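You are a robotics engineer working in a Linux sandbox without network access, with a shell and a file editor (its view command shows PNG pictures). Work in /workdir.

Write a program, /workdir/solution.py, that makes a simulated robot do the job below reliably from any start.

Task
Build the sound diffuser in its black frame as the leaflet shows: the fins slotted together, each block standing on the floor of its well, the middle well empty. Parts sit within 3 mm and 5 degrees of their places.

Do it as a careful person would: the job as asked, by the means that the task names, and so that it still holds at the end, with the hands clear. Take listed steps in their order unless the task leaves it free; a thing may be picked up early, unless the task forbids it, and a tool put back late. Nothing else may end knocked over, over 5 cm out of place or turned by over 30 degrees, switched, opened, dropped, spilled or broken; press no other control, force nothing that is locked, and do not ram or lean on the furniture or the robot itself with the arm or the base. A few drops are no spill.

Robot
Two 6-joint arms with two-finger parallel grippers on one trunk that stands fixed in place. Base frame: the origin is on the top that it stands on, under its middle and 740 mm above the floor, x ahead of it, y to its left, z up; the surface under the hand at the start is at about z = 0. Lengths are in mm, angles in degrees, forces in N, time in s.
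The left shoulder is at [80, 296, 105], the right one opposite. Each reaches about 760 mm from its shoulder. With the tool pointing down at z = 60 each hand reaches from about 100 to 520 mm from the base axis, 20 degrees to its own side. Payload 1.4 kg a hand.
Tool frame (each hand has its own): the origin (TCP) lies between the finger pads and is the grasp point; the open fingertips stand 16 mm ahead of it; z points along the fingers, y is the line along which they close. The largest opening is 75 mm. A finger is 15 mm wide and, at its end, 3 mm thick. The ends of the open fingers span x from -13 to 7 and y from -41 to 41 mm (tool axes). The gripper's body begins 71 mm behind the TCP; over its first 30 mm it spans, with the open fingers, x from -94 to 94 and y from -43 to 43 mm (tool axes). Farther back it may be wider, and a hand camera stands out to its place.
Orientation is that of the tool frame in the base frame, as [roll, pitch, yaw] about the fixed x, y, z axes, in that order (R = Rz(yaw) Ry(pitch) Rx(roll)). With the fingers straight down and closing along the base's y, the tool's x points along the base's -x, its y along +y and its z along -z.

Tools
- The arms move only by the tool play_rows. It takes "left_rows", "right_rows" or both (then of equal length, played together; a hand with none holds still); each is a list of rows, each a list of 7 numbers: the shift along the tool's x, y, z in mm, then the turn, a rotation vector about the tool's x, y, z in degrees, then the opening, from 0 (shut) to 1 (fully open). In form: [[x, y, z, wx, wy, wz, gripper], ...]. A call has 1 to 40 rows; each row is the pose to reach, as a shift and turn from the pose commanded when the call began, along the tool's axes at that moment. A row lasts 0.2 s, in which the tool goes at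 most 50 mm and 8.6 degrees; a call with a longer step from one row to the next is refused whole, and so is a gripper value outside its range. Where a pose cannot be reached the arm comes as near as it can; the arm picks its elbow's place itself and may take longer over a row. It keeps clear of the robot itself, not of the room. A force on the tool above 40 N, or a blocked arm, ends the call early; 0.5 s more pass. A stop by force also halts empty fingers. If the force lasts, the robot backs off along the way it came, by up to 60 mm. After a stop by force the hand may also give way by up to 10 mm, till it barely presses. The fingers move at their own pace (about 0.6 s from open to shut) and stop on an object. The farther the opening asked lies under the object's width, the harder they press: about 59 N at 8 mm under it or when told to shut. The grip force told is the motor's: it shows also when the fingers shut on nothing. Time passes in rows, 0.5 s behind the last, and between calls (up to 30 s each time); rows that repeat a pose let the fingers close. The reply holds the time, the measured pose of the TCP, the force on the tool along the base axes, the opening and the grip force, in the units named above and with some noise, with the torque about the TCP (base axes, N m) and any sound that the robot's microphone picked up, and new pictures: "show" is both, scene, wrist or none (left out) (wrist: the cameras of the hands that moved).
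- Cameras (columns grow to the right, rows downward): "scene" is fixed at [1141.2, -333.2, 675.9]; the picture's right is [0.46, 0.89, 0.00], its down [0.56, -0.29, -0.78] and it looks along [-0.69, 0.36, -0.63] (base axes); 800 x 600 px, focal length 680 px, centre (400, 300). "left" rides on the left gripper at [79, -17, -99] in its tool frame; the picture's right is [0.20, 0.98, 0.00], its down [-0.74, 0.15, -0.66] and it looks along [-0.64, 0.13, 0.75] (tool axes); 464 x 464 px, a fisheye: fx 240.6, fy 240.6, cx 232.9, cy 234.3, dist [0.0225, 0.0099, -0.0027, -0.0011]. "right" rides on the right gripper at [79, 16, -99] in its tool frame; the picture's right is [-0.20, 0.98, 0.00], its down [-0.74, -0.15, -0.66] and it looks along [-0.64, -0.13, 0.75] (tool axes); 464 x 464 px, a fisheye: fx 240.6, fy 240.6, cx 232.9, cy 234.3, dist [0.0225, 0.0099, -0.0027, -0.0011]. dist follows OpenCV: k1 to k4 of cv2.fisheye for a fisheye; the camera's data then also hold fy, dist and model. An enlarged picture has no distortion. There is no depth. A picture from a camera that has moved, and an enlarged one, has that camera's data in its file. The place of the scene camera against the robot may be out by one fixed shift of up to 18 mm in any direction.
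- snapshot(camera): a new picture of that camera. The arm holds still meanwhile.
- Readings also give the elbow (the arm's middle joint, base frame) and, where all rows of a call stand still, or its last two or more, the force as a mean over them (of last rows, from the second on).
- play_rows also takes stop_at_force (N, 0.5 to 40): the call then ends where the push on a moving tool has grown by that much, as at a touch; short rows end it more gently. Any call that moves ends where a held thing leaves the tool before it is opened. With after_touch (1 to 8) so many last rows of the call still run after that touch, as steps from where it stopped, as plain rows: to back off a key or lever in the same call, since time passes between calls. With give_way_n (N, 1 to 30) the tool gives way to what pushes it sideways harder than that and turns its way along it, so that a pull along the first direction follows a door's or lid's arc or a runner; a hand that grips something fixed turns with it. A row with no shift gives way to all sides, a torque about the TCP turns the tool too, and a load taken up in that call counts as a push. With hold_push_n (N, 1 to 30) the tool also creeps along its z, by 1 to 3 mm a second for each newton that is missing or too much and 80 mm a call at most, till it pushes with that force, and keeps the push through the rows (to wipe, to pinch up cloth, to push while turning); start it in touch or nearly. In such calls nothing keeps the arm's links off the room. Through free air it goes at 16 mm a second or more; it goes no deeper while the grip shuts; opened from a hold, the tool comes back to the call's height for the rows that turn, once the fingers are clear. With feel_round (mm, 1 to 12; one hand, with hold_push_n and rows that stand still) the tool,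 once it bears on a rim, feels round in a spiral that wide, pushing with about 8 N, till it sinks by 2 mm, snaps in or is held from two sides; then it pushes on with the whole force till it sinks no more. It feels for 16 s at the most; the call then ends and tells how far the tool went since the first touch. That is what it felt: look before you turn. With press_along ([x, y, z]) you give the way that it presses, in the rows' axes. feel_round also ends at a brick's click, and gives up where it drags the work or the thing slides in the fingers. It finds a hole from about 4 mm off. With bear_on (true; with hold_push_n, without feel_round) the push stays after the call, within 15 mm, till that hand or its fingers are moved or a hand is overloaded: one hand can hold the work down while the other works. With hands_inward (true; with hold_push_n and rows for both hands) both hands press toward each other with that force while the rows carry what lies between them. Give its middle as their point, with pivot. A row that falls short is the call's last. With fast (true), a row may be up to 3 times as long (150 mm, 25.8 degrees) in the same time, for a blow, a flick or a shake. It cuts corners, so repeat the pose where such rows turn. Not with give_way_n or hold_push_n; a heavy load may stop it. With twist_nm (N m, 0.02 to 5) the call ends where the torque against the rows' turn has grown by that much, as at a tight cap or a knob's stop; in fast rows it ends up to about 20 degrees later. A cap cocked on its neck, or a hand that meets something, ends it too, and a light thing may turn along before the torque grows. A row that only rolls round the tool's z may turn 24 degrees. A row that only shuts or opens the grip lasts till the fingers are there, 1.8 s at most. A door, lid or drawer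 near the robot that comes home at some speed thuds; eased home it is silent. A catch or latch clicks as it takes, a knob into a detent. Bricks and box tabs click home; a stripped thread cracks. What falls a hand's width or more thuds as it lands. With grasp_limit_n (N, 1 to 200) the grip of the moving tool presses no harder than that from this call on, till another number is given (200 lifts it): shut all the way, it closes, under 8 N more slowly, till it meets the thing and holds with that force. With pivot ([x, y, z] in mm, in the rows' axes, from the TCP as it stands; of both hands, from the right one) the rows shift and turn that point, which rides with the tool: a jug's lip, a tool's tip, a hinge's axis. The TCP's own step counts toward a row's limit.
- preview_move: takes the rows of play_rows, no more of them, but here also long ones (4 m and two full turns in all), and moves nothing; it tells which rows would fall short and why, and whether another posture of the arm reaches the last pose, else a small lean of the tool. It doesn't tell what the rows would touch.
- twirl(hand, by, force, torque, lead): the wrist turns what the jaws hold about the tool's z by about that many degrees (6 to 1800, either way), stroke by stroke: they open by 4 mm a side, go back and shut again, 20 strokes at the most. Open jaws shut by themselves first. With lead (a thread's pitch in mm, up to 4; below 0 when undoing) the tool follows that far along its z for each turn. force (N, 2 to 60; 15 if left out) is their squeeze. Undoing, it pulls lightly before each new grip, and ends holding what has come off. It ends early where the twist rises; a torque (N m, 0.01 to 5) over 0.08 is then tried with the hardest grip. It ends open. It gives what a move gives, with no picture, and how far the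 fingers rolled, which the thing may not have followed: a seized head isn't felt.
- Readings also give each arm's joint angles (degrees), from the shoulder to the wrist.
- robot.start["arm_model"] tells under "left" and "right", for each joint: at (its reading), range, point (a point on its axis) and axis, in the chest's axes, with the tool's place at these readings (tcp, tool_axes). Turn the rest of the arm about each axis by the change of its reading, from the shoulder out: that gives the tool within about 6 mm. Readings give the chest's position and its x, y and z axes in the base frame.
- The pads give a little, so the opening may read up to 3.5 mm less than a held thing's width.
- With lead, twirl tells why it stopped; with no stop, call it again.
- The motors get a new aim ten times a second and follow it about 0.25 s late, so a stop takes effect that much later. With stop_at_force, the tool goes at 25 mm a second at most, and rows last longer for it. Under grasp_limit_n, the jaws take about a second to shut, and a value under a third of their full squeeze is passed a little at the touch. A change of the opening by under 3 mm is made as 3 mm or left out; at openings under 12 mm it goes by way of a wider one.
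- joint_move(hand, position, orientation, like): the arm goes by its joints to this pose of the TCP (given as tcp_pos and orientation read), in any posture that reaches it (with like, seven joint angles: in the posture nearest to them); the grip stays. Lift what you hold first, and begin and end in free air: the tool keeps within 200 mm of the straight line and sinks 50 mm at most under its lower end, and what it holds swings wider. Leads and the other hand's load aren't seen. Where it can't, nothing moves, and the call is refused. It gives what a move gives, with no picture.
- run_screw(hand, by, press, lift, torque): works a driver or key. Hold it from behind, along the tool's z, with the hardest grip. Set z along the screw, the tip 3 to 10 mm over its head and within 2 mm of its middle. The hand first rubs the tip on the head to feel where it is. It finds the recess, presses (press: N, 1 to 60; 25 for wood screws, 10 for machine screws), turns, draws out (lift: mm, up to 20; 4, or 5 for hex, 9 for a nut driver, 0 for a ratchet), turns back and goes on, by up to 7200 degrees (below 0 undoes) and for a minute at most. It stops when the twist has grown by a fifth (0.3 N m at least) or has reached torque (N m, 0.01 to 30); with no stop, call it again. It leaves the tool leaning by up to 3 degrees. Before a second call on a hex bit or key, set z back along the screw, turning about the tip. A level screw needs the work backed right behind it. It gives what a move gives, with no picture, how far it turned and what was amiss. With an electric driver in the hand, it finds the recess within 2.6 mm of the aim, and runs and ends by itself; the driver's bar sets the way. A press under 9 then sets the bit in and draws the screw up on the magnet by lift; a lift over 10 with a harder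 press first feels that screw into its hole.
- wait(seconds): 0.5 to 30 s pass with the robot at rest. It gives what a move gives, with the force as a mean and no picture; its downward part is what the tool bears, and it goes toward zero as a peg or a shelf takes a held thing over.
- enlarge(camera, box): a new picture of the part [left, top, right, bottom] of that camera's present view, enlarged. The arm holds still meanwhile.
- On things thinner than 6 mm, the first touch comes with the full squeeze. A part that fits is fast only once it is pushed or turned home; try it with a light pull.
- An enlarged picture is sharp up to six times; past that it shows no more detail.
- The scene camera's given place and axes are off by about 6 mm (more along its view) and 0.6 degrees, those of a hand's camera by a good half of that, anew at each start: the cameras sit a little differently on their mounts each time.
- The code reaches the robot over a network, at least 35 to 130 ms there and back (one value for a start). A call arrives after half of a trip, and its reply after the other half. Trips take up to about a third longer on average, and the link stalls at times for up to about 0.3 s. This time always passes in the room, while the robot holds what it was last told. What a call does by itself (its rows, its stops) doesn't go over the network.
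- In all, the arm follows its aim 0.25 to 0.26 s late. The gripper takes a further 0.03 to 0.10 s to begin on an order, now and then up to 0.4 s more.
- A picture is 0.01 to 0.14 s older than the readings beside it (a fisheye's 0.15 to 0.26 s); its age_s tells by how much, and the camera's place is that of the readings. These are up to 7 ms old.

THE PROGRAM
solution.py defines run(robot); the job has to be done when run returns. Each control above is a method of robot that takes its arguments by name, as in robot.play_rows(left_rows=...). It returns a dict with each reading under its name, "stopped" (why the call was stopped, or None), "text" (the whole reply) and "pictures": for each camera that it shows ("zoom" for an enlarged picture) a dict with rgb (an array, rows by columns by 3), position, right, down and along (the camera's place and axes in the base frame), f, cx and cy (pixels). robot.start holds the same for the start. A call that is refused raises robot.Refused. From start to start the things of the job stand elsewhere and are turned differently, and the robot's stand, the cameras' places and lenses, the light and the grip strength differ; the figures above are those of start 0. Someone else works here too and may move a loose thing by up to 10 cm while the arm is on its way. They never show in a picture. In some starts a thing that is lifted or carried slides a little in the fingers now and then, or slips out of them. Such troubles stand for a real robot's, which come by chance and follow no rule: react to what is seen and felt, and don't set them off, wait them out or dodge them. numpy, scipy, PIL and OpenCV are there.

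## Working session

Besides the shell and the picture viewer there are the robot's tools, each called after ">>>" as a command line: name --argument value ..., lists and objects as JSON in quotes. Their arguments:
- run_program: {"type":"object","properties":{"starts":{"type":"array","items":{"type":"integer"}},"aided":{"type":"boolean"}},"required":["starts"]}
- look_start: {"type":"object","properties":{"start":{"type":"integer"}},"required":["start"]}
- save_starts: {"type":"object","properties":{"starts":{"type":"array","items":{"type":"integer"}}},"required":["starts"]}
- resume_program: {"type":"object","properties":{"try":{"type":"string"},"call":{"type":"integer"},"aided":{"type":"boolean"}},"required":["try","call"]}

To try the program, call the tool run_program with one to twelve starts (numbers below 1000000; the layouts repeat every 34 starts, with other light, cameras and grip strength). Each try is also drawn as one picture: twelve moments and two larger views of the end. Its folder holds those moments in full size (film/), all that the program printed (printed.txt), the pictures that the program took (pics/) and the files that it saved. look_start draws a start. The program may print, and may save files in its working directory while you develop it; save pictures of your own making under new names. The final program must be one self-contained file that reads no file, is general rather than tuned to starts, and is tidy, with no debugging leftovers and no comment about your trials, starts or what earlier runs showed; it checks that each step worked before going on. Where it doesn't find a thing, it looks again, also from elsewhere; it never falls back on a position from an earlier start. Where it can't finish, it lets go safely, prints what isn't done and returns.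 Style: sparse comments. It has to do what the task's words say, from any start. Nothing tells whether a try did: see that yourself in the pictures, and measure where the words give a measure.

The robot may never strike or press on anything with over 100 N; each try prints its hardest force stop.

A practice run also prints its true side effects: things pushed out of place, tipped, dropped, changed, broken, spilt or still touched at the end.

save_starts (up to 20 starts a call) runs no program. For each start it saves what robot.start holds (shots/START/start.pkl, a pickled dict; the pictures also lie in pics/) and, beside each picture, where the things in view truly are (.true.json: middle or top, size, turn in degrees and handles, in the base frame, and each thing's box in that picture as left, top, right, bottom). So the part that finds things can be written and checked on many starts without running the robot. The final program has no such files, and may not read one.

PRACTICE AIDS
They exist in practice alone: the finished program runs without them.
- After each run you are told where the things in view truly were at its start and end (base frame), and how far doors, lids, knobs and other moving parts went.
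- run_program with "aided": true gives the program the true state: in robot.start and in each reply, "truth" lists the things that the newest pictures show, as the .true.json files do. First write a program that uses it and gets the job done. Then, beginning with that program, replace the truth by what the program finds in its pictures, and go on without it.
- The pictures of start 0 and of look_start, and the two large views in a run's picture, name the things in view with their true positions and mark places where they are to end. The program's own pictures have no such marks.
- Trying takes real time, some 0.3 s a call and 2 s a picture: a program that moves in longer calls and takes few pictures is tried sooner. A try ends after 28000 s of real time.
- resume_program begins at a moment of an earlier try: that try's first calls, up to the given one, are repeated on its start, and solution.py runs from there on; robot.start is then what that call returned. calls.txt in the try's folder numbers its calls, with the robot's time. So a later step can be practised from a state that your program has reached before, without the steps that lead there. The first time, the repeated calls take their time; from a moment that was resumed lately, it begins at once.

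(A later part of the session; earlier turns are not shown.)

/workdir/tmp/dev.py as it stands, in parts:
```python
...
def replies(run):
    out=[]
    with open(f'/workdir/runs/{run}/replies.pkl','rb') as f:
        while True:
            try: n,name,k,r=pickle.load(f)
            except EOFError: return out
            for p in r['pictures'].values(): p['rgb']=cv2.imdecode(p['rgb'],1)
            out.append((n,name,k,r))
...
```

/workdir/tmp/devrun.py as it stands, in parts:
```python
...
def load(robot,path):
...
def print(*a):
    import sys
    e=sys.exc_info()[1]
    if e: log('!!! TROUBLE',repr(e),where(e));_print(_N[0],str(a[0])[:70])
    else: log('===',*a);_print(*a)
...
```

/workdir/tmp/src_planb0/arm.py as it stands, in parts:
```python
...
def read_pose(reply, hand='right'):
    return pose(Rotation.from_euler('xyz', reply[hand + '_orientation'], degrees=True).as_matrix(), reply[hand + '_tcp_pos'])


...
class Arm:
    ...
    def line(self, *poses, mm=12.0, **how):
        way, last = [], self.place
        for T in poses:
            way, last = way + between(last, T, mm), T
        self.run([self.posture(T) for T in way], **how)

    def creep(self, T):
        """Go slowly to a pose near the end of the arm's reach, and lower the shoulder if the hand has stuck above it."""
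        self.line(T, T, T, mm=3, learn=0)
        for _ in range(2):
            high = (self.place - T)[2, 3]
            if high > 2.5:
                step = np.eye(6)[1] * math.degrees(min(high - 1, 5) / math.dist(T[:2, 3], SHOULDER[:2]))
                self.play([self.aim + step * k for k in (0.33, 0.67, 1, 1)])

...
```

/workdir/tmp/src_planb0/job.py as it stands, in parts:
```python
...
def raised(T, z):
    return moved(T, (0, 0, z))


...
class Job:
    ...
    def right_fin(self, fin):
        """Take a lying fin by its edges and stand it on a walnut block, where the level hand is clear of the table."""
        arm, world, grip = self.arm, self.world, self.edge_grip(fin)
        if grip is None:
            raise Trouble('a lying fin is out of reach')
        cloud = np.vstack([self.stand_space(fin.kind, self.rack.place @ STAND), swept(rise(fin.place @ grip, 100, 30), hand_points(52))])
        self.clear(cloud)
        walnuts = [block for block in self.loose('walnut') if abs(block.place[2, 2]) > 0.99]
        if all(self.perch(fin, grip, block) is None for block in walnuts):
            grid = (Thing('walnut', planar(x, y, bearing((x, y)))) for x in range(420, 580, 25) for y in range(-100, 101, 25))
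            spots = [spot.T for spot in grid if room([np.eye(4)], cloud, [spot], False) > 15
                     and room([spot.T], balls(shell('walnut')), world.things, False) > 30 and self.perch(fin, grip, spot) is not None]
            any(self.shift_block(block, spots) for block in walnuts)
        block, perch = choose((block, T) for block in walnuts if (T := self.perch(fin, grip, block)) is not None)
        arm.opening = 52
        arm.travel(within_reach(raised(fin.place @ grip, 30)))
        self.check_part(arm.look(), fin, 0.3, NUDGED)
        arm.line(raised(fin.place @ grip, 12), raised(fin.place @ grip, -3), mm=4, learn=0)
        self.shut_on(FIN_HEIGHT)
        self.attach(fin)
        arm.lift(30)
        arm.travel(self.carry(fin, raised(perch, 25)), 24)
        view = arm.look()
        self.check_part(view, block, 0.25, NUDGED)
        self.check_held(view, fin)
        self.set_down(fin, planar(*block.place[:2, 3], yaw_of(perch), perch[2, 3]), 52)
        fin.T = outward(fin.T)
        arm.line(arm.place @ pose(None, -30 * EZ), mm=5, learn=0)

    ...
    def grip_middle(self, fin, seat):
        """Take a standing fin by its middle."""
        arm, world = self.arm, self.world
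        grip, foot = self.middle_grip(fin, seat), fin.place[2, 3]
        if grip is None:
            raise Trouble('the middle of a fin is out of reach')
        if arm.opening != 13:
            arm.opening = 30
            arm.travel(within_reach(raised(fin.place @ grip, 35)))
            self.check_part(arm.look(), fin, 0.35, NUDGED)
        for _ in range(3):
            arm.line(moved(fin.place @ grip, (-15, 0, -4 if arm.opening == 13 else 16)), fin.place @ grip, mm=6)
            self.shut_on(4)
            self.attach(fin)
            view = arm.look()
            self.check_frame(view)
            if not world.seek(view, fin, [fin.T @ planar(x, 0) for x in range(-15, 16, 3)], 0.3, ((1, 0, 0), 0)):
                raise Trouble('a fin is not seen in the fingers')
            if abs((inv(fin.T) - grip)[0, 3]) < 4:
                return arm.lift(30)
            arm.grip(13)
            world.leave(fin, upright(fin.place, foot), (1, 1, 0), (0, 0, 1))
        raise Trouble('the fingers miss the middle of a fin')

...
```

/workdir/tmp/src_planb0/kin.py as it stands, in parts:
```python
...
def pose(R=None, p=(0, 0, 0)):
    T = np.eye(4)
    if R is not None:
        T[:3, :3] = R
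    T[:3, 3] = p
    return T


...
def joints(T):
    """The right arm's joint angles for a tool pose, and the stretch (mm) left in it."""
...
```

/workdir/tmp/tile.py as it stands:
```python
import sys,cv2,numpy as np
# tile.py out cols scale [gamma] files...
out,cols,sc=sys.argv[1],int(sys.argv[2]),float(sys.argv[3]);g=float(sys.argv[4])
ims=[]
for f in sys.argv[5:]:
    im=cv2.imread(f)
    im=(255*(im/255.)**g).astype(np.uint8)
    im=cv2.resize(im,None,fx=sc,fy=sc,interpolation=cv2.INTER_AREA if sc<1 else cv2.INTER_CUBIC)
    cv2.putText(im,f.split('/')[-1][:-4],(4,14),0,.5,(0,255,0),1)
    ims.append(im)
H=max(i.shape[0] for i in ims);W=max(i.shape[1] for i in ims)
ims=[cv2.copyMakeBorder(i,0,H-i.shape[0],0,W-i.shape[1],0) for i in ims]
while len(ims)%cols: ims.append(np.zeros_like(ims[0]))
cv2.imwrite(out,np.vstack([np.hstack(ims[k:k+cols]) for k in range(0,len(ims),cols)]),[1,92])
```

View /workdir/runs/056_start189/film.png

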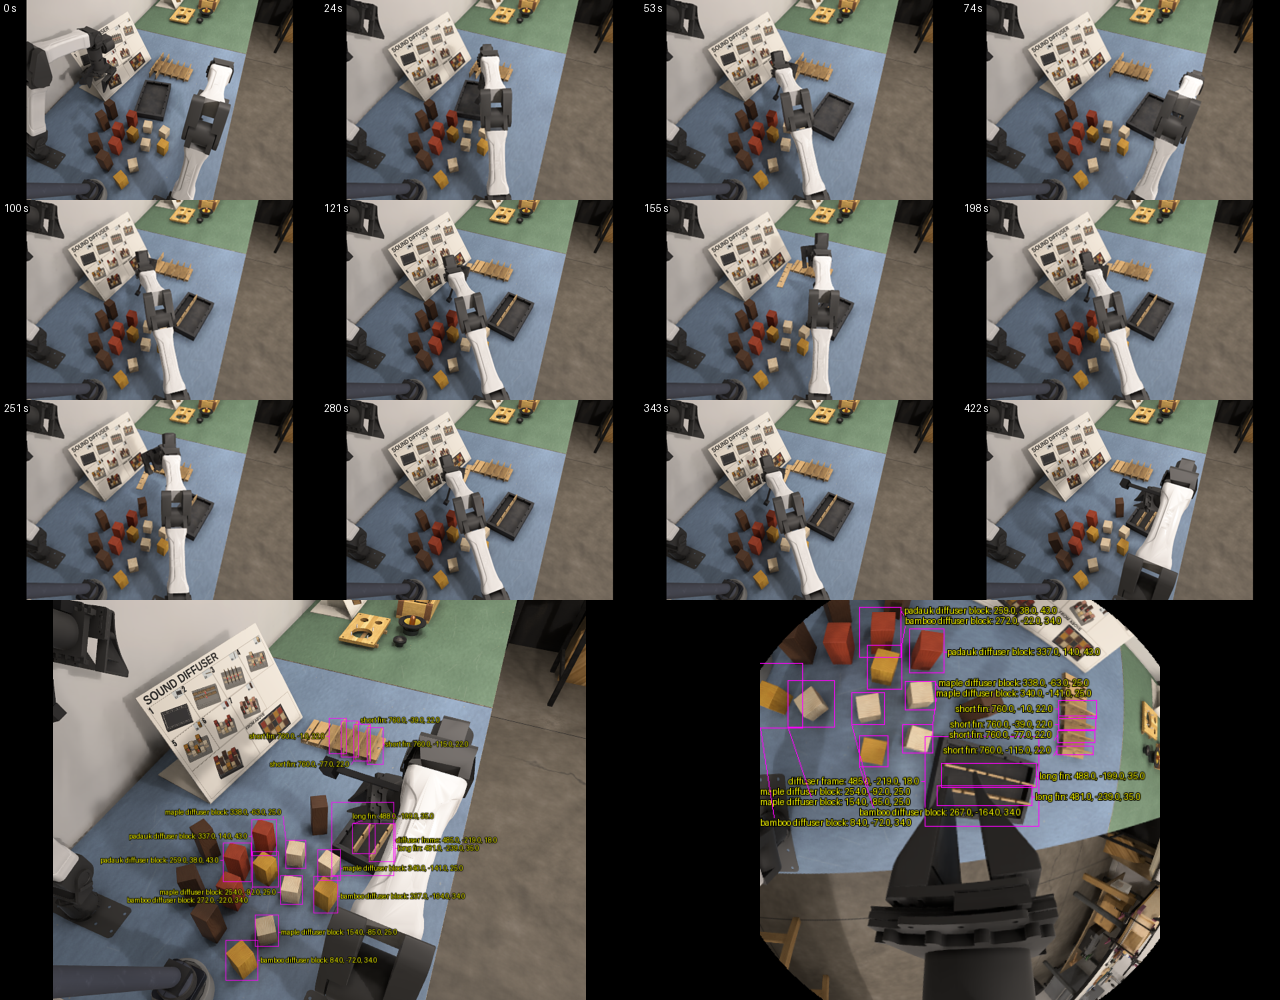

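```bash
cd /workdir; grep -v "^     \(fit\|seek\) \(maple\|bamboo\|padauk\|hand\|rack\|frame\)" runs/056_start189/log.txt | awk '/saved 151/,0' | grep -v "fit walnut q0.00\|seek walnut" | cut -c1-170 | head -120; ls runs/056_start189 runs/056_start189/pics | tr '\n' ' '
```

```text
=== saved 151 survey
=== fill_grooves long [  0.  -20.5  18. ]
=== right_fin ('long', array([663.56,  84.78,   2.9 ]))
#152 t306 play_rows 17  F [6.6 6.9 2. ] gap 52.0 0.0 
#153 look at [562.    85.12  45.59]
     fit long q0.70 n73 [-0.12  0.04 -0.47] [-0.1  -0.09  0.01]
     fit long? q0.71 n72 [-0.22  0.05 -0.46] [-0.11 -0.08  0.02]
#154 t309 play_rows 10  F [0.4 0.  1.5] gap 52.0 0.0 
     line to [563.33  88.31  10.55] miss [ 2.48  1.65 16.04] [ 0.64 -1.   -0.02]
#155 t310 play_rows 1  F [-5.2 -5.8 -0.7] gap 0.0 44.2 
!!! TROUBLE Trouble('the fingers missed') g:1863 fill_grooves:1679 g:1863 right_fin:1609 shut_on:1280
=== saved 155 trouble
#157 t312 play_rows 1  F [0.7 0.1 0.9] gap 24.0 0.0 
#158 t317 play_rows 23  F [2.7 2.4 0.5] gap 24.0 0.1 
     line to [508.16  37.2  200.  ] miss [ 0.24  0.85 -3.17] [-0.27 -0.04  0.35]
#159 t318 joint_move 0 [('hand', 'right'), ('position', [507.5, 36.2, 193.6]), ('orientation', [-179.8, 45.70000000000001, -169.9])] F [-1.8 -0.6 -1.9] gap 24.0 0.0 
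#160 t322 play_rows 19  F [2.7 0.  2.2] gap 24.0 0.0 
#161 look at [ 329.   -190.02  271.84]
#162 t328 play_rows 7  F [-2.4 -1.8 -5. ] gap 24.0 0.0 
#163 look at [304.67 -38.2  325.02]
     fit walnut q0.65 n28 [ 1.39 -0.8  -1.93] [-0.08 -0.01  0.45]
#164 t333 play_rows 9  F [-6.  -0.8 -3.7] gap 24.0 0.0 
#165 look at [519.04 -87.51 246.29]
     fit walnut q0.67 n36 [-0.1   0.03 -0.26] [-0.02 -0.03 -0.1 ]
=== survey missing [] not upright [('long', array([663.65,  84.77,   2.8 ]))] frame [ 489.92 -221.44]
=== saved 165 survey
=== fill_grooves long [  0.  -20.5  18. ]
=== right_fin ('long', array([663.65,  84.77,   2.8 ]))
#166 t338 play_rows 17  F [-9.3 -9.8 -2.1] gap 52.0 0.0 
#167 look at [560.36  85.16  49.29]
     fit long q0.71 n72 [ 0.34 -0.09 -0.57] [-0.05 -0.05  0.08]
     fit long? q0.71 n71 [ 0.37 -0.07 -0.59] [-0.05 -0.04  0.09]
#168 t342 play_rows 11  F [-3.9 -4.3  0.2] gap 52.0 0.1 
     line to [563.52  88.24  10.42] miss [ 1.39  1.43 16.8 ] [ 0.87 -0.79 -0.07]
#169 t343 play_rows 1  F [1.9 2.1 0.7] gap 0.0 44.0 
!!! TROUBLE Trouble('the fingers missed') g:1863 fill_grooves:1679 g:1863 right_fin:1609 shut_on:1280
=== saved 169 trouble
#171 t344 play_rows 1  F [-0.8 -1.1  0.6] gap 24.0 0.0 
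#172 t348 play_rows 15  F [5.9 4.5 3.5] gap 24.0 0.1 
     line to [507.11  36.69 200.  ] miss [-0.63  2.65  0.  ] [-0.32  0.14  0.53]
#173 t349 joint_move 0 [('hand', 'right'), ('position', [505.5, 37.5, 196.7]), ('orientation', [-179.9, 45.50000000000002, -169.8])] F [2.4 2.1 2.1] gap 24.0 0.1 
#174 t353 play_rows 19  F [ 2.  -0.7  1.9] gap 24.0 0.0 
#175 look at [ 330.35 -190.01  271.13]
#176 t360 play_rows 7  F [-3.6 -2.5 -5.6] gap 24.0 0.0 
#177 look at [307.45 -39.43 325.37]
     fit walnut q0.65 n30 [ 1.25 -0.65 -1.97] [-0.11  0.01  0.35]
#178 t364 play_rows 9  F [-7.6 -0.8 -4.2] gap 24.0 0.1 
#179 look at [519.14 -87.94 250.06]
     fit walnut q0.66 n36 [-0.06  0.02 -0.05] [-0.02 -0.03 -0.22]
=== survey missing [] not upright [('long', array([663.81,  84.72,   2.69]))] frame [ 489.99 -221.46]
=== saved 179 survey
=== fill_grooves long [  0.  -20.5  18. ]
=== right_fin ('long', array([663.81,  84.72,   2.69]))
#180 t370 play_rows 16  F [-8.3 -9.  -0.6] gap 52.0 0.2 
#181 look at [560.29  81.65  51.27]
     fit long q0.71 n71 [ 0.2  -0.21 -0.42] [-0.06 -0.01  0.08]
     fit long? q0.72 n73 [ 0.21 -0.22 -0.45] [-0.06 -0.01  0.08]
#182 t374 play_rows 11  F [2.  1.3 1.1] gap 52.0 0.4 
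     line to [563.64  88.14  13.36] miss [0.09 0.13 4.74] [ 0.13 -0.33  0.2 ]
#183 t375 play_rows 1  F [-1.2 -2.1 -0.5] gap 32.6 57.9 
#184 t376 play_rows 3  F [9.6 7.5 1.1] gap 32.6 57.9 
     line to [559.46  84.19  48.14] miss [-0.75  0.94 -5.94] [-0.43  0.44  0.18]
#185 t384 play_rows 36  F [0.7 1.4 2.1] gap 32.6 57.7 
#186 look at [ 368.   -139.47  147.69]
     fit walnut q0.89 n46 [3.98 1.09 2.39] [ 0.34 -0.28  0.  ]
     fit walnut? q0.89 n46 [4.58 2.   1.66] [ 0.22 -0.07  1.09]
     fit long q0.58 n45 [-0.01 -0.68  0.07] [-0.03  0.17  0.06]
     fit long? q0.58 n45 [-0.62 -1.16  0.13] [-0.06  0.23  0.1 ]
#187 t387 play_rows 7  F [-0.5  0.6  2.9] gap 32.6 57.7 
     line to [ 367.84 -139.85  118.73] miss [-0.87  0.03  1.72] [ 0.04 -0.33  0.21]
#188 t388 play_rows 1  F [-1.8  0.2  2.9] gap 51.6 0.0 
#189 t390 play_rows 6  F [1.2 0.4 1.3] gap 51.6 0.0 
     line to [ 358.56 -168.62  120.35] miss [0.44 0.84 2.19] [ 0.17 -0.81 -0.13]
=== grip_middle ('long', array([444.82, -77.71, 104.  ])) [  0.  -20.5  18. ]
#190 t397 play_rows 32  F [-5.8 -3.  -3.9] gap 29.6 0.0 
#191 look at [442.15 -81.49 176.35]
     fit long q0.68 n188 [ 0.5  -0.13  0.99] [-0.01  0.23  0.51]
     fit long? q0.68 n188 [ 0.54 -0.11  0.95] [-0.    0.23  0.51]
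#192 t400 play_rows 8  F [-8.  -3.  -5.2] gap 29.6 0.0 
     line to [441.77 -79.88 141.08] miss [-2.67  1.47 -3.28] [-0.34  0.3   0.32]
#193 t401 play_rows 1  F [-4.4 -1.9  0. ] gap 3.1 57.7 
#194 look at [440.4  -78.62 138.23]
     seek long True 53 53 54 57 66 67 66 67 53 51 51 from [ 8.24  0.   33.57] to [ 8.1   0.13 33.2 ] [   0.04 -158.18    0.52]
#195 t404 play_rows 2  F [-8.4 -5.5 -5.7] gap 3.1 57.9 
     line to [440.02 -78.69 168.79] miss [-1.66 -0.83 -2.72] [-0.1   0.19  0.18]
#196 t406 play_rows 8  F [ 3.2  0.5 -0.2] gap 3.1 57.9 
#197 look at [ 480.92 -240.74   90.48]
     fit long q0.63 n159 [-0.03 -0.01  0.04] [ 0.02 -0.02 -0.04]
     fit long? q0.63 n158 [-0.04  0.    0.08] [ 0.02 -0.04 -0.04]
   REL near [ 0.06  0.21 33.1 ] far [-0.18  0.16 43.27] roll 0.36
#198 t409 play_rows 7  F [0.9 0.3 0.5] gap 3.1 58.8 
     line to [ 482.59 -240.78   63.51] miss [-0.84 -0.87  0.73] [ 0.05  0.01 -0.23]
#199 look at [ 481.75 -241.65   64.24]
     fit long q0.65 n157 [-0.03 -0.03  0.03] [-0.06 -0.01 -0.01]
     fit long? q0.65 n157 [ 0.03 -0.04  0.04] [-0.06 -0.07 -0.  ]
   REL near [ 1.72 -0.34  7.07] far [ 1.41 -1.35 18.29] roll 0.14
#200 t413 play_rows 15  F [-2.3 -0.1  5.6] gap 3.1 58.7 
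     line to [ 481.27 -240.59   42.79] miss [-0.11 -0.5   9.36] [-0.09 -0.81 -0.03]
#201 look at [ 481.03 -240.92   52.26]
     fit long q0.65 n155 [-0.02  0.04  0.11] [0.15 0.28 0.06]
     fit long? q0.64 n159 [-0.49  0.08 -0.07] [ 0.17  0.88 -0.05]
   REL near [-0.38  0.1  -0.64] far [-0.4   0.09  2.18] roll 0.22
=== release ('long', array([ 486.43, -241.59,   18.77])) [  0.  -20.5  18. ]
#202 t415 play_rows 1  F [-1.3  0.4  2. ] gap 3.1 57.9 
     line to [ 481.23 -240.75   52.48] miss [0.06 0.16 0.19] [0.1  0.09 0.07]
#203 t416 play_rows 1  F [0.5 0.5 1.2] gap 16.1 0.0 
#204 t417 play_rows 3  F [ 1.6  0.9 -2. ] gap 16.1 0.1 
     line to [ 481.76 -240.86   90.1 ] miss [-1.2  -0.24 -2.91] [-0.07  0.32  0.18]
#205 look at [ 480.56 -241.1    86.99]
     fit long q0.67 n167 [-0.44  0.27  0.42] [ 0.35  0.09 -0.01]
     fit long? q0.67 n167 [-0.56  0.31  0.65] [ 0.34  0.15 -0.02]
=== saved 205 in
#206 t422 play_rows 14  F [4.3 0.2 3.6] gap 16.1 0.0 
!!! END RuntimeError('enough') work:1726 g:1863 fill_grooves:1686 seat_fin:1667 release:1914
!!! TROUBLE RuntimeError('enough') work:1726 g:1863 fill_grooves:1686 seat_fin:1667 release:1914
real 430.8920512199402 cpu 44.458726476
runs/056_start189: calls.txt film film.png log.txt pics printed.txt replies.pkl solution.py state065.pkl state076.pkl state104.pkl state115.pkl state141.pkl state151.pkl state155.pkl state165.pkl state169.pkl state179.pkl state205.pkl v072.jpg v074.jpg v076.jpg v078.jpg v080.jpg v082.jpg v084.jpg v086.jpg v088.jpg v090.jpg v095.jpg v100.jpg v111.jpg v113.jpg v115.jpg v117.jpg v119.jpg v121.jpg v123.jpg v125.jpg v127.jpg v129.jpg v134.jpg v139.jpg v147.jpg v149.jpg v151.jpg v153.jpg v161.jpg v163.jpg v165.jpg v167.jpg v175.jpg v177.jpg v179.jpg v181.jpg v186.jpg v191.jpg v194.jpg v197.jpg v199.jpg v201.jpg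 v205.jpg  runs/056_start189/pics: 085_scene.json 085_scene.png 092_right.json 092_right.png 094_right.json 094_right.png 097_right.json 097_right.png 100_right.json 100_right.png 102_right.json 102_right.png 105_right.json 105_right.png 107_right.json 107_right.png 110_right.json 110_right.png 112_right.json 112_right.png 115_right.json 115_right.png 121_right.json 121_right.png 126_right.json 126_right.png 132_scene.json 132_scene.png 138_right.json 138_right.png 141_right.json 141_right.png 143_right.json 143_right.png 145_right.json 145_right.png 148_right.json 148_right.png 150_right.json 150_right.png 152_right.json 152_right.png 155_right.json 155_right.png 157_right.json 157_right.png 159_right.json 159_right.png 165_right.json 165_right.png 170_right.json 170_right.png 174_scene.json 174_scene.png 179_right.json 179_right.png 182_right.json 182_right.png 184_right.json 184_right.png 186_right.json 186_right.png 189_scene.json 189_scene.png 194_right.json 194_right.png 197_right.json 197_right.png 199_right.json 199_right.png 201_right.json 201_right.png 204_scene.json 204_scene.png 209_right.json 209_right.png 211_right.json 211_right.png 214_right.json 214_right.png 216_right.json 216_right.png 222_right.json 222_right.png 227_right.json 227_right.png 230_right.json 230_right.png 234_right.json 234_right.png 236_right.json 236_right.png 238_right.json 238_right.png 242_right.json 242_right.png 
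```

```bash
cd /workdir; cat > tmp/t102.py <<'E'
import sys;sys.argv=['x']
exec(open('/workdir/tmp/dev.py').read())
np.set_printoptions(precision=1,suppress=True,linewidth=200)
import pickle
with open('/workdir/runs/056_start189/replies.pkl','rb') as f:
    while True:
        try: n,name,k,r=pickle.load(f)
        except EOFError: break
        if n in (100,101,102,103,139,140,141,153,154,155,167,168,169,181,182,183,184):
            print(n,r['right_tcp_pos'],r['right_orientation'],r['right_joint angles'],r['right_ft_force'],r['right_ft_torque'],r['stopped'], [l for l in r['text'].split('\n') if not l.startswith(('left','right','t:','chest'))])
E
python tmp/t102.py | cut -c1-330; python tmp/tile.py tmp/a.jpg 3 0.5 1 runs/056_start189/v100.jpg runs/056_start189/v139.jpg runs/056_start189/v181.jpg runs/056_start189/pics/174_scene.png runs/056_start189/pics/132_scene.png runs/056_start189/v186.jpg
```

```text
100 [569.8, 90.5, 46.0] [179.9, 49.0, -170.3] [42.0, 62.8, 0.0, 37.5, 35.5, 113.7, 22.5] [4.2, 4.0, 1.3] [-0.03, 0.07, 0.01] None []
101 [574.0, 94.1, 14.6] [-179.7, 49.4, -169.7] [42.1, 65.0, 0.0, 40.4, 29.9, 113.9, 22.0] [-0.4, 0.9, 1.2] [-0.01, 0.08, -0.01] None []
102 [575.0, 93.4, 14.3] [-179.2, 49.5, -169.4] [42.1, 65.0, 0.0, 40.5, 29.8, 114.2, 21.8] [0.5, 0.9, 2.3] [-0.08, 0.12, -0.04] None []
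103 [572.5, 90.6, 31.7] [-178.3, 48.5, -168.8] [42.0, 65.5, 0.0, 35.1, 36.0, 114.2, 21.9] [-3.1, -3.5, -1.8] [0.04, -0.08, -0.02] None []
139 [557.4, 83.6, 47.0] [179.9, 44.9, -170.6] [41.8, 62.8, 0.0, 34.9, 42.1, 112.1, 24.1] [-5.1, -4.8, -0.5] [-0.05, 0.04, 0.02] None []
140 [562.2, 92.5, 22.7] [179.6, 45.7, -170.4] [42.2, 65.3, 0.0, 36.0, 37.6, 112.3, 24.0] [-1.1, -2.6, 1.2] [-0.02, 0.05, 0.03] None []
141 [562.2, 92.6, 22.8] [179.6, 45.8, -170.4] [42.2, 65.4, 0.0, 36.0, 37.6, 112.3, 24.0] [-0.4, -0.6, 1.3] [-0.01, 0.08, 0.01] None []
153 [559.0, 86.6, 44.0] [179.6, 45.3, -170.6] [41.9, 63.6, 0.0, 34.2, 41.6, 112.0, 24.1] [0.9, 1.2, 0.1] [0.04, 0.06, 0.03] None []
154 [562.7, 91.6, 24.8] [179.7, 45.9, -170.4] [42.1, 65.1, 0.0, 36.0, 37.8, 112.4, 23.9] [0.4, 0.0, 1.5] [-0.03, 0.1, 0.01] None []
155 [562.7, 90.8, 19.4] [180.0, 45.8, -170.3] [42.1, 65.1, 0.0, 37.2, 36.7, 112.6, 23.8] [-5.2, -5.8, -0.7] [0.07, -0.02, 0.01] None []
167 [557.4, 86.5, 47.6] [179.3, 45.3, -170.6] [42.0, 62.7, 0.0, 35.1, 41.5, 111.9, 24.1] [-4.2, -4.6, -0.2] [0.09, 0.06, 0.01] None []
168 [562.0, 91.1, 25.3] [179.3, 45.7, -170.7] [42.1, 64.7, 0.0, 36.5, 37.7, 112.2, 24.1] [-3.9, -4.3, 0.2] [0.0, 0.05, 0.06] None []
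169 [562.0, 90.6, 20.4] [179.7, 45.9, -170.4] [42.1, 64.5, 0.0, 38.1, 36.3, 112.4, 23.9] [1.9, 2.1, 0.7] [-0.03, 0.0, -0.03] None []
181 [557.2, 83.1, 49.5] [179.7, 45.2, -170.6] [41.8, 62.0, 0.0, 36.0, 41.5, 112.1, 24.0] [-4.0, -4.3, 0.1] [0.06, 0.05, 0.0] None []
182 [561.1, 89.2, 16.2] [-179.8, 45.1, -169.8] [42.0, 65.0, 0.0, 37.8, 36.8, 112.2, 23.7] [2.0, 1.3, 1.1] [0.02, 0.07, 0.0] None []
183 [561.2, 89.2, 16.3] [-179.7, 45.2, -169.8] [42.1, 65.1, 0.0, 37.6, 36.9, 112.3, 23.7] [-1.2, -2.1, -0.5] [0.08, 0.05, 0.0] None []
184 [555.3, 87.0, 40.2] [-179.4, 44.6, -169.2] [42.2, 63.5, 0.0, 34.9, 41.7, 112.0, 23.6] [9.6, 7.5, 1.1] [-0.01, 0.06, 0.02] None []
```

View /workdir/tmp/a.jpg

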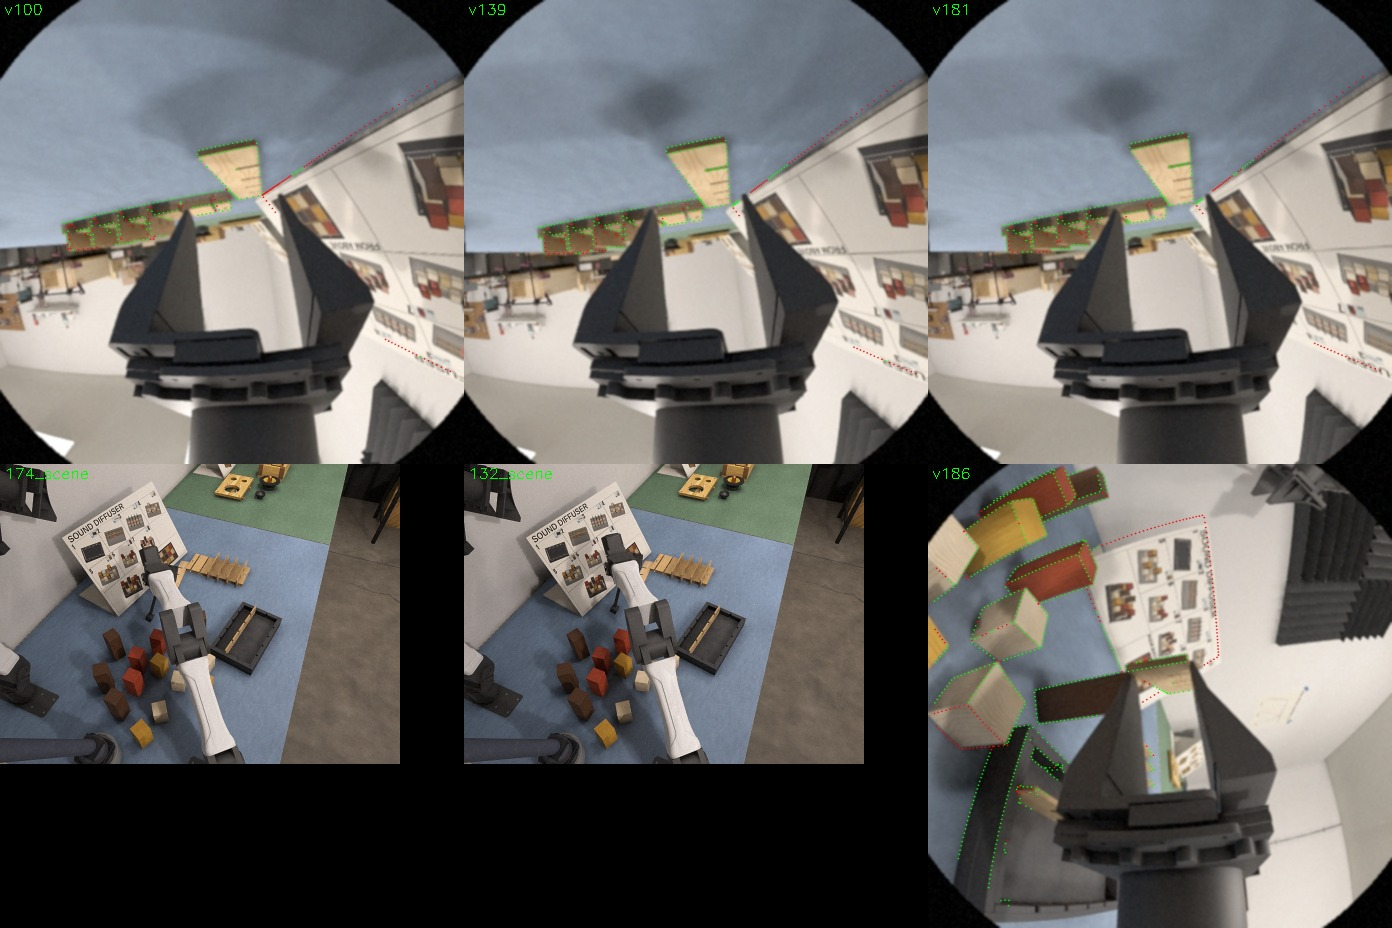

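```bash
cd /workdir; cat > tmp/t102.py <<'E'
import sys;sys.argv=['x']
exec(open('/workdir/tmp/dev.py').read())
np.set_printoptions(precision=1,suppress=True,linewidth=200)
import pickle
T=None
with open('/workdir/runs/056_start189/replies.pkl','rb') as f:
    while True:
        try: n,name,k,r=pickle.load(f)
        except EOFError: break
        if name=='joint_move': T=pose(Rotation.from_euler('xyz',k['orientation'],degrees=True).as_matrix(),k['position'])
        if name=='play_rows' and T is not None:
            T0=T
            w=k['right_rows'][-1];T=T@pose(Rotation.from_rotvec(w[3:6],degrees=True).as_matrix(),w[:3])
            if n in (140,154,168,182):
                for w in k['right_rows']: print('     ',joints(T0@pose(Rotation.from_rotvec(w[3:6],degrees=True).as_matrix(),w[:3])))
        if n in (100,101,102,103,139,140,141,153,154,155,167,168,169,181,182,183,184):
            q=joints(read_pose(r))[0]
            print(n,'cmd',T[:3,3],joints(T),'read',q,'diff',joints(T)[0]-q)
E
python tmp/t102.py | cut -c1-330
```

```text
100 cmd [570.5  91.8  50.8] (array([ 42.2,  62. ,  38.4,  34.4, 114.1,  22.6]), 11.894225642556648) read [ 42.   62.9  37.3  35.6 113.7  22.5] diff [ 0.1 -0.9  1.2 -1.3  0.4  0.1]
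101 cmd [573.8  94.   -0.6] (array([ 42.2,  66.9,  39.7,  29.9, 114.1,  21.8]), 13.133724129929249) read [ 42.1  64.9  40.8  29.7 113.9  22. ] diff [ 0.1  2.1 -1.1  0.2  0.3 -0.2]
102 cmd [573.8  94.   -0.6] (array([ 42.2,  66.9,  39.7,  29.9, 114.1,  21.8]), 13.133724129929249) read [ 42.1  65.1  40.4  29.9 114.1  21.8] diff [ 0.1  1.8 -0.7  0.  -0.   0. ]
103 cmd [573.9  94.1  39.7] (array([ 42.2,  66.4,  31.8,  37.7, 114.1,  21.8]), 6.40571213336267) read [ 42.   65.4  35.2  35.9 114.2  21.9] diff [ 0.1  1.  -3.4  1.8 -0.  -0. ]
139 cmd [558.   86.9  40.6] (array([ 42.1,  63.5,  35.2,  41. , 112.5,  24.3]), 8.977166994319873) read [ 41.8  62.9  34.6  42.4 112.2  24.2] diff [ 0.3  0.5  0.6 -1.4  0.4  0.1]
      (array([ 42.1,  63.9,  35. ,  41.3, 112.5,  24.3]), 8.811837279804877)
      (array([ 42.1,  64.4,  35. ,  41. , 112.5,  24.3]), 8.811812792355965)
      (array([ 42.2,  64.8,  34.1,  40.7, 112.5,  24.3]), 8.114861062453429)
      (array([ 42.2,  65.2,  34.1,  40.4, 112.5,  24.3]), 8.114834881647198)
      (array([ 42.2,  65.7,  33.9,  40.1, 112.5,  24.3]), 7.910508578370752)
      (array([ 42.3,  66.2,  33.7,  39.9, 112.5,  23.7]), 7.773092820392378)
      (array([ 42.3,  66.6,  33.5,  39.6, 112.5,  23.7]), 7.612193416954312)
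      (array([ 42.3,  65. ,  35.2,  38.6, 112.5,  23.7]), 8.993560501633965)
      (array([ 42.3,  65. ,  36.2,  37.7, 112.5,  23.7]), 9.888227224714285)
      (array([ 42.3,  64.9,  37.2,  36.8, 112.5,  23.7]), 10.754826905384789)
      (array([ 42.3,  64.9,  38.1,  35.9, 112.5,  23.7]), 11.593466666897257)
140 cmd [561.3  92.7  17.6] (array([ 42.3,  64.9,  38.1,  35.9, 112.5,  23.7]), 11.593466666897257) read [ 42.2  65.5  35.6  37.9 112.3  24. ] diff [ 0.1 -0.6  2.4 -2.   0.2 -0.3]
141 cmd [561.3  92.7  17.6] (array([ 42.3,  64.9,  38.1,  35.9, 112.5,  23.7]), 11.593466666897257) read [ 42.2  65.3  36.   37.6 112.4  24. ] diff [ 0.1 -0.5  2.1 -1.7  0.2 -0.3]
153 cmd [558.8  86.4  40.2] (array([ 42.1,  63.7,  34.9,  41. , 112.5,  23.6]), 8.730562508954904) read [ 41.9  63.5  34.4  41.5 112.1  24.1] diff [ 0.1  0.2  0.5 -0.5  0.4 -0.5]
      (array([ 42.1,  64.4,  34.9,  40.5, 112.5,  23.6]), 8.730522935603858)
      (array([ 42.1,  64.7,  34.9,  40.3, 112.5,  23.6]), 8.730500177539852)
      (array([ 42.1,  65.1,  34.9,  40. , 112.5,  23.6]), 8.730476632598595)
      (array([ 42.3,  65.5,  33.9,  39.8, 112.5,  23.6]), 7.983318632469661)
      (array([ 42.3,  66. ,  33.9,  39.6, 112.8,  23.6]), 7.983293480763564)
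      (array([ 42.3,  66.4,  33.7,  39.4, 112.8,  23.6]), 7.794042266691292)
      (array([ 42.3,  64.9,  35.5,  38.4, 112.8,  23.6]), 9.253148308052232)
      (array([ 42.3,  64.9,  36.5,  37.5, 112.8,  23.6]), 10.148462042830658)
      (array([ 42.3,  64.8,  37.5,  36.6, 112.8,  23.6]), 11.015283537847836)
      (array([ 42.3,  64.8,  38.4,  35.7, 112.8,  23.6]), 11.853767806871929)
154 cmd [561.6  91.9  17.4] (array([ 42.3,  64.8,  38.4,  35.7, 112.8,  23.6]), 11.853767806871929) read [ 42.2  65.1  36.   37.8 112.5  23.9] diff [ 0.2 -0.4  2.4 -2.   0.3 -0.3]
155 cmd [561.6  91.9  17.4] (array([ 42.3,  64.8,  38.4,  35.7, 112.8,  23.6]), 11.853767806871929) read [ 42.1  65.2  37.   36.8 112.6  23.9] diff [ 0.2 -0.4  1.3 -1.1  0.1 -0.3]
167 cmd [559.3  85.9  41.3] (array([ 42. ,  63.6,  35. ,  40.9, 112.5,  23.6]), 8.814415606110401) read [ 42.   62.6  35.3  41.3 111.9  24.1] diff [ 0.   0.9 -0.4 -0.4  0.6 -0.5]
      (array([ 42. ,  63.6,  35. ,  40.5, 112.5,  23.6]), 8.814414885817087)
      (array([ 42. ,  64. ,  34.8,  40.3, 112.5,  23.6]), 8.63618961252007)
      (array([ 42. ,  64.5,  34.6,  40.1, 112.5,  23.6]), 8.502389514341075)
      (array([ 42. ,  65. ,  34.4,  39.9, 112.5,  23.6]), 8.345253519757193)
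      (array([ 42. ,  65.5,  34.2,  39.7, 112.5,  23.6]), 8.16477109215026)
      (array([ 42. ,  66. ,  33.9,  39.6, 112.7,  23.6]), 7.9609334122976065)
      (array([ 42.3,  66.5,  33.6,  39.5, 112.7,  23.5]), 7.7337334499498525)
      (array([ 42.3,  65.1,  35.4,  38.5, 112.7,  23.5]), 9.165755442846432)
      (array([ 42.3,  65.1,  36.4,  37.6, 112.7,  23.5]), 10.058611206498995)
      (array([ 42.3,  64.9,  37.4,  36.7, 112.7,  23.5]), 10.922950383841169)
      (array([ 42.3,  64.9,  38.3,  35.8, 112.7,  23.5]), 11.758930806383205)
168 cmd [561.9  91.3  16.3] (array([ 42.3,  64.9,  38.3,  35.8, 112.7,  23.5]), 11.758930806383205) read [ 42.1  64.7  36.5  37.7 112.2  24.1] diff [ 0.2  0.2  1.8 -1.9  0.5 -0.6]
169 cmd [561.9  91.3  16.3] (array([ 42.3,  64.9,  38.3,  35.8, 112.7,  23.5]), 11.758930806383205) read [ 42.1  64.4  38.4  36.1 112.4  23.9] diff [ 0.1  0.5 -0.1 -0.3  0.2 -0.3]
181 cmd [559.2  85.5  43.1] (array([ 42. ,  63.8,  34.1,  41.7, 112.5,  23.6]), 8.08912267830408) read [ 41.8  62.   36.1  41.4 112.1  24. ] diff [ 0.2  1.8 -2.   0.3  0.4 -0.5]
      (array([ 42. ,  63. ,  35.5,  40.7, 112.5,  23.6]), 9.251217363179705)
      (array([ 42. ,  63.6,  35.1,  40.7, 112.5,  23.6]), 8.94330546674513)
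      (array([ 42.1,  64.1,  34.7,  40.5, 112.5,  23.6]), 8.612318669658237)
      (array([ 42.1,  64.7,  34.3,  40.5, 112.5,  23.6]), 8.258261087579626)
      (array([ 42.1,  65.3,  33.8,  40.4, 112.5,  23.6]), 7.881135697884815)
      (array([ 42.3,  66. ,  33.3,  40.4, 112.7,  23.6]), 7.480942744329411)
      (array([ 42.3,  66.6,  32.7,  40.4, 112.7,  23.5]), 7.0576777968319675)
      (array([ 42.3,  65.2,  34.5,  39.3, 112.7,  23.5]), 8.440708595657668)
      (array([ 42.3,  65.1,  35.6,  38.3, 112.7,  23.5]), 9.35782359262231)
      (array([ 42.3,  65.1,  36.6,  37.4, 112.7,  23.5]), 10.245981338349509)
      (array([ 42.3,  64.9,  37.6,  36.5, 112.7,  23.5]), 11.1054703016531)
182 cmd [561.9  91.   19.1] (array([ 42.3,  64.9,  37.6,  36.5, 112.7,  23.5]), 11.1054703016531) read [ 42.   65.   37.7  36.9 112.1  23.7] diff [ 0.2 -0.1 -0.1 -0.4  0.6 -0.2]
183 cmd [561.9  91.   19.1] (array([ 42.3,  64.9,  37.6,  36.5, 112.7,  23.5]), 11.1054703016531) read [ 42.   65.   37.8  36.8 112.3  23.7] diff [ 0.2 -0.  -0.2 -0.3  0.5 -0.2]
184 cmd [554.6  84.4  51.4] (array([ 42.3,  61.8,  36. ,  41.8, 112.7,  23.5]), 9.676823668173256) read [ 42.2  63.5  34.8  41.8 112.   23.6] diff [ 0.1 -1.7  1.2  0.   0.7 -0.1]
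```

```bash
cd /workdir; python - <<'E'
import re
p='src/job.py';s=open(p).read()
s=s.replace("""        arm.line(raised(fin.place @ grip, 12), raised(fin.place @ grip, -3), mm=4, learn=0)
""","""        arm.line(raised(fin.place @ grip, 12), mm=4, learn=0)
        arm.creep(raised(fin.place @ grip, -3))
""")
open(p,'w').write(s)
p='src/arm.py';s=open(p).read()
s=s.replace("""        for _ in range(2):
            high =""","""        for _ in range(3):
            high =""")
open(p,'w').write(s)
E
grep -n "===\|!!!" runs/054_start150/log.txt | sed -n '/saved 149/,+14p' | cut -c1-200; tmp/resume.sh 054_start150 162 'job.recover()' 14; echo ok
```

```text
390:=== saved 149 in
391:=== fill_grooves short [20.5  0.  18. ]
392:=== draw_fin ('short', array([744.3 , -77.08,   5.  ]))
417:!!! TROUBLE Trouble('the fingers missed a fin') work:1682 g:1819 fill_grooves:1635 g:1819 draw_fin:1568
418:=== saved 162 trouble
480:=== survey missing ['short'] not upright [] frame [ 468.07 -213.09]
481:=== saved 173 survey
482:=== find_seated short
494:=== find_fin short
504:=== fill_grooves short [20.5  0.  18. ]
505:=== draw_fin ('short', array([744.88, -38.93,   5.  ]))
536:=== stand_fin ('short', array([ 468.96, -342.98,   34.37])) [ 468.61 -343.84    0.  ]
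540:=== grip_middle ('short', array([ 468.96, -343.83,    0.  ])) [20.5  0.  18. ]
581:=== release ('short', array([ 487.82, -217.73,   18.61])) [20.5  0.  18. ]
592:=== saved 217 in
ok
```

>>> resume_program --try "054_start150" --call 162 --aided true

```text
start 150: the program ran to its end; ended at 558 s after 134 calls; force stops 0; side effects: none; picture: runs/057_start150/film.png
truly, at the start (base frame, mm): diffuser frame middle [495.0, -33.0, 18.0], turned 2.0 degrees; long fin middle [760.0, 37.0, 22.0], turned 0.0 degrees; long fin middle [760.0, 75.0, 22.0], turned 0.0 degrees; short fin middle [760.0, -115.0, 22.0], turned 0.0 degrees; short fin middle [760.0, -77.0, 22.0], turned 0.0 degrees; short fin middle [760.0, -39.0, 22.0], turned 0.0 degrees; short fin middle [760.0, -1.0, 22.0], turned 0.0 degrees; maple diffuser block middle [399.0, -239.0, 25.0], turned -7.0 degrees; maple diffuser block middle [365.0, -159.0, 25.0], turned 25.0 degrees; maple diffuser block middle [297.0, -107.0, 25.0], turned 8.0 degrees; maple diffuser block middle [333.0, -39.0, 25.0], turned 5.0 degrees; bamboo diffuser block middle [258.0, -52.0, 34.0], turned 4.0 degrees; bamboo diffuser block middle [289.0, -170.0, 34.0], turned -34.0 degrees; bamboo diffuser block middle [109.0, -133.0, 34.0], turned 29.0 degrees; padauk diffuser block middle [338.0, 24.0, 43.0], turned -7.0 degrees; padauk diffuser block middle [252.0, 39.0, 43.0], turned -1.0 degrees
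truly, at the end (base frame, mm): diffuser frame middle [484.0, -213.0, 18.0], turned -12.0 degrees; long fin middle [488.0, -193.0, 35.0], turned -12.0 degrees; long fin middle [480.0, -233.0, 35.0], turned -12.0 degrees; short fin middle [545.0, -226.0, 35.0], turned 78.0 degrees; short fin middle [555.0, -4.0, 106.0], turned 74.0 degrees; short fin middle [760.0, -39.0, 22.0], turned 0.0 degrees; short fin middle [760.0, -1.0, 22.0], turned 0.0 degrees; maple diffuser block middle [211.0, -135.0, 25.0], turned 51.0 degrees; maple diffuser block middle [165.0, -46.0, 25.0], turned 71.0 degrees; maple diffuser block middle [297.0, -107.0, 25.0], turned 8.0 degrees; maple diffuser block middle [333.0, -39.0, 25.0], turned 5.0 degrees; bamboo diffuser block middle [258.0, -52.0, 34.0], turned 4.0 degrees; bamboo diffuser block middle [289.0, -170.0, 34.0], turned -34.0 degrees; bamboo diffuser block middle [109.0, -133.0, 34.0], turned 29.0 degrees; padauk diffuser block middle [338.0, 24.0, 43.0], turned -7.0 degrees; padauk diffuser block middle [252.0, 39.0, 43.0], turned -1.0 degrees
211 Setback: the fingers missed a fin
234 Setback: a place is out of reach
244 Setback: a place is out of reach
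254 Setback: a place is out of reach
264 Setback: a place is out of reach
274 Setback: a place is out of reach
284 Setback: a place is out of reach
294 Setback: a place is out of reach
left 17
```

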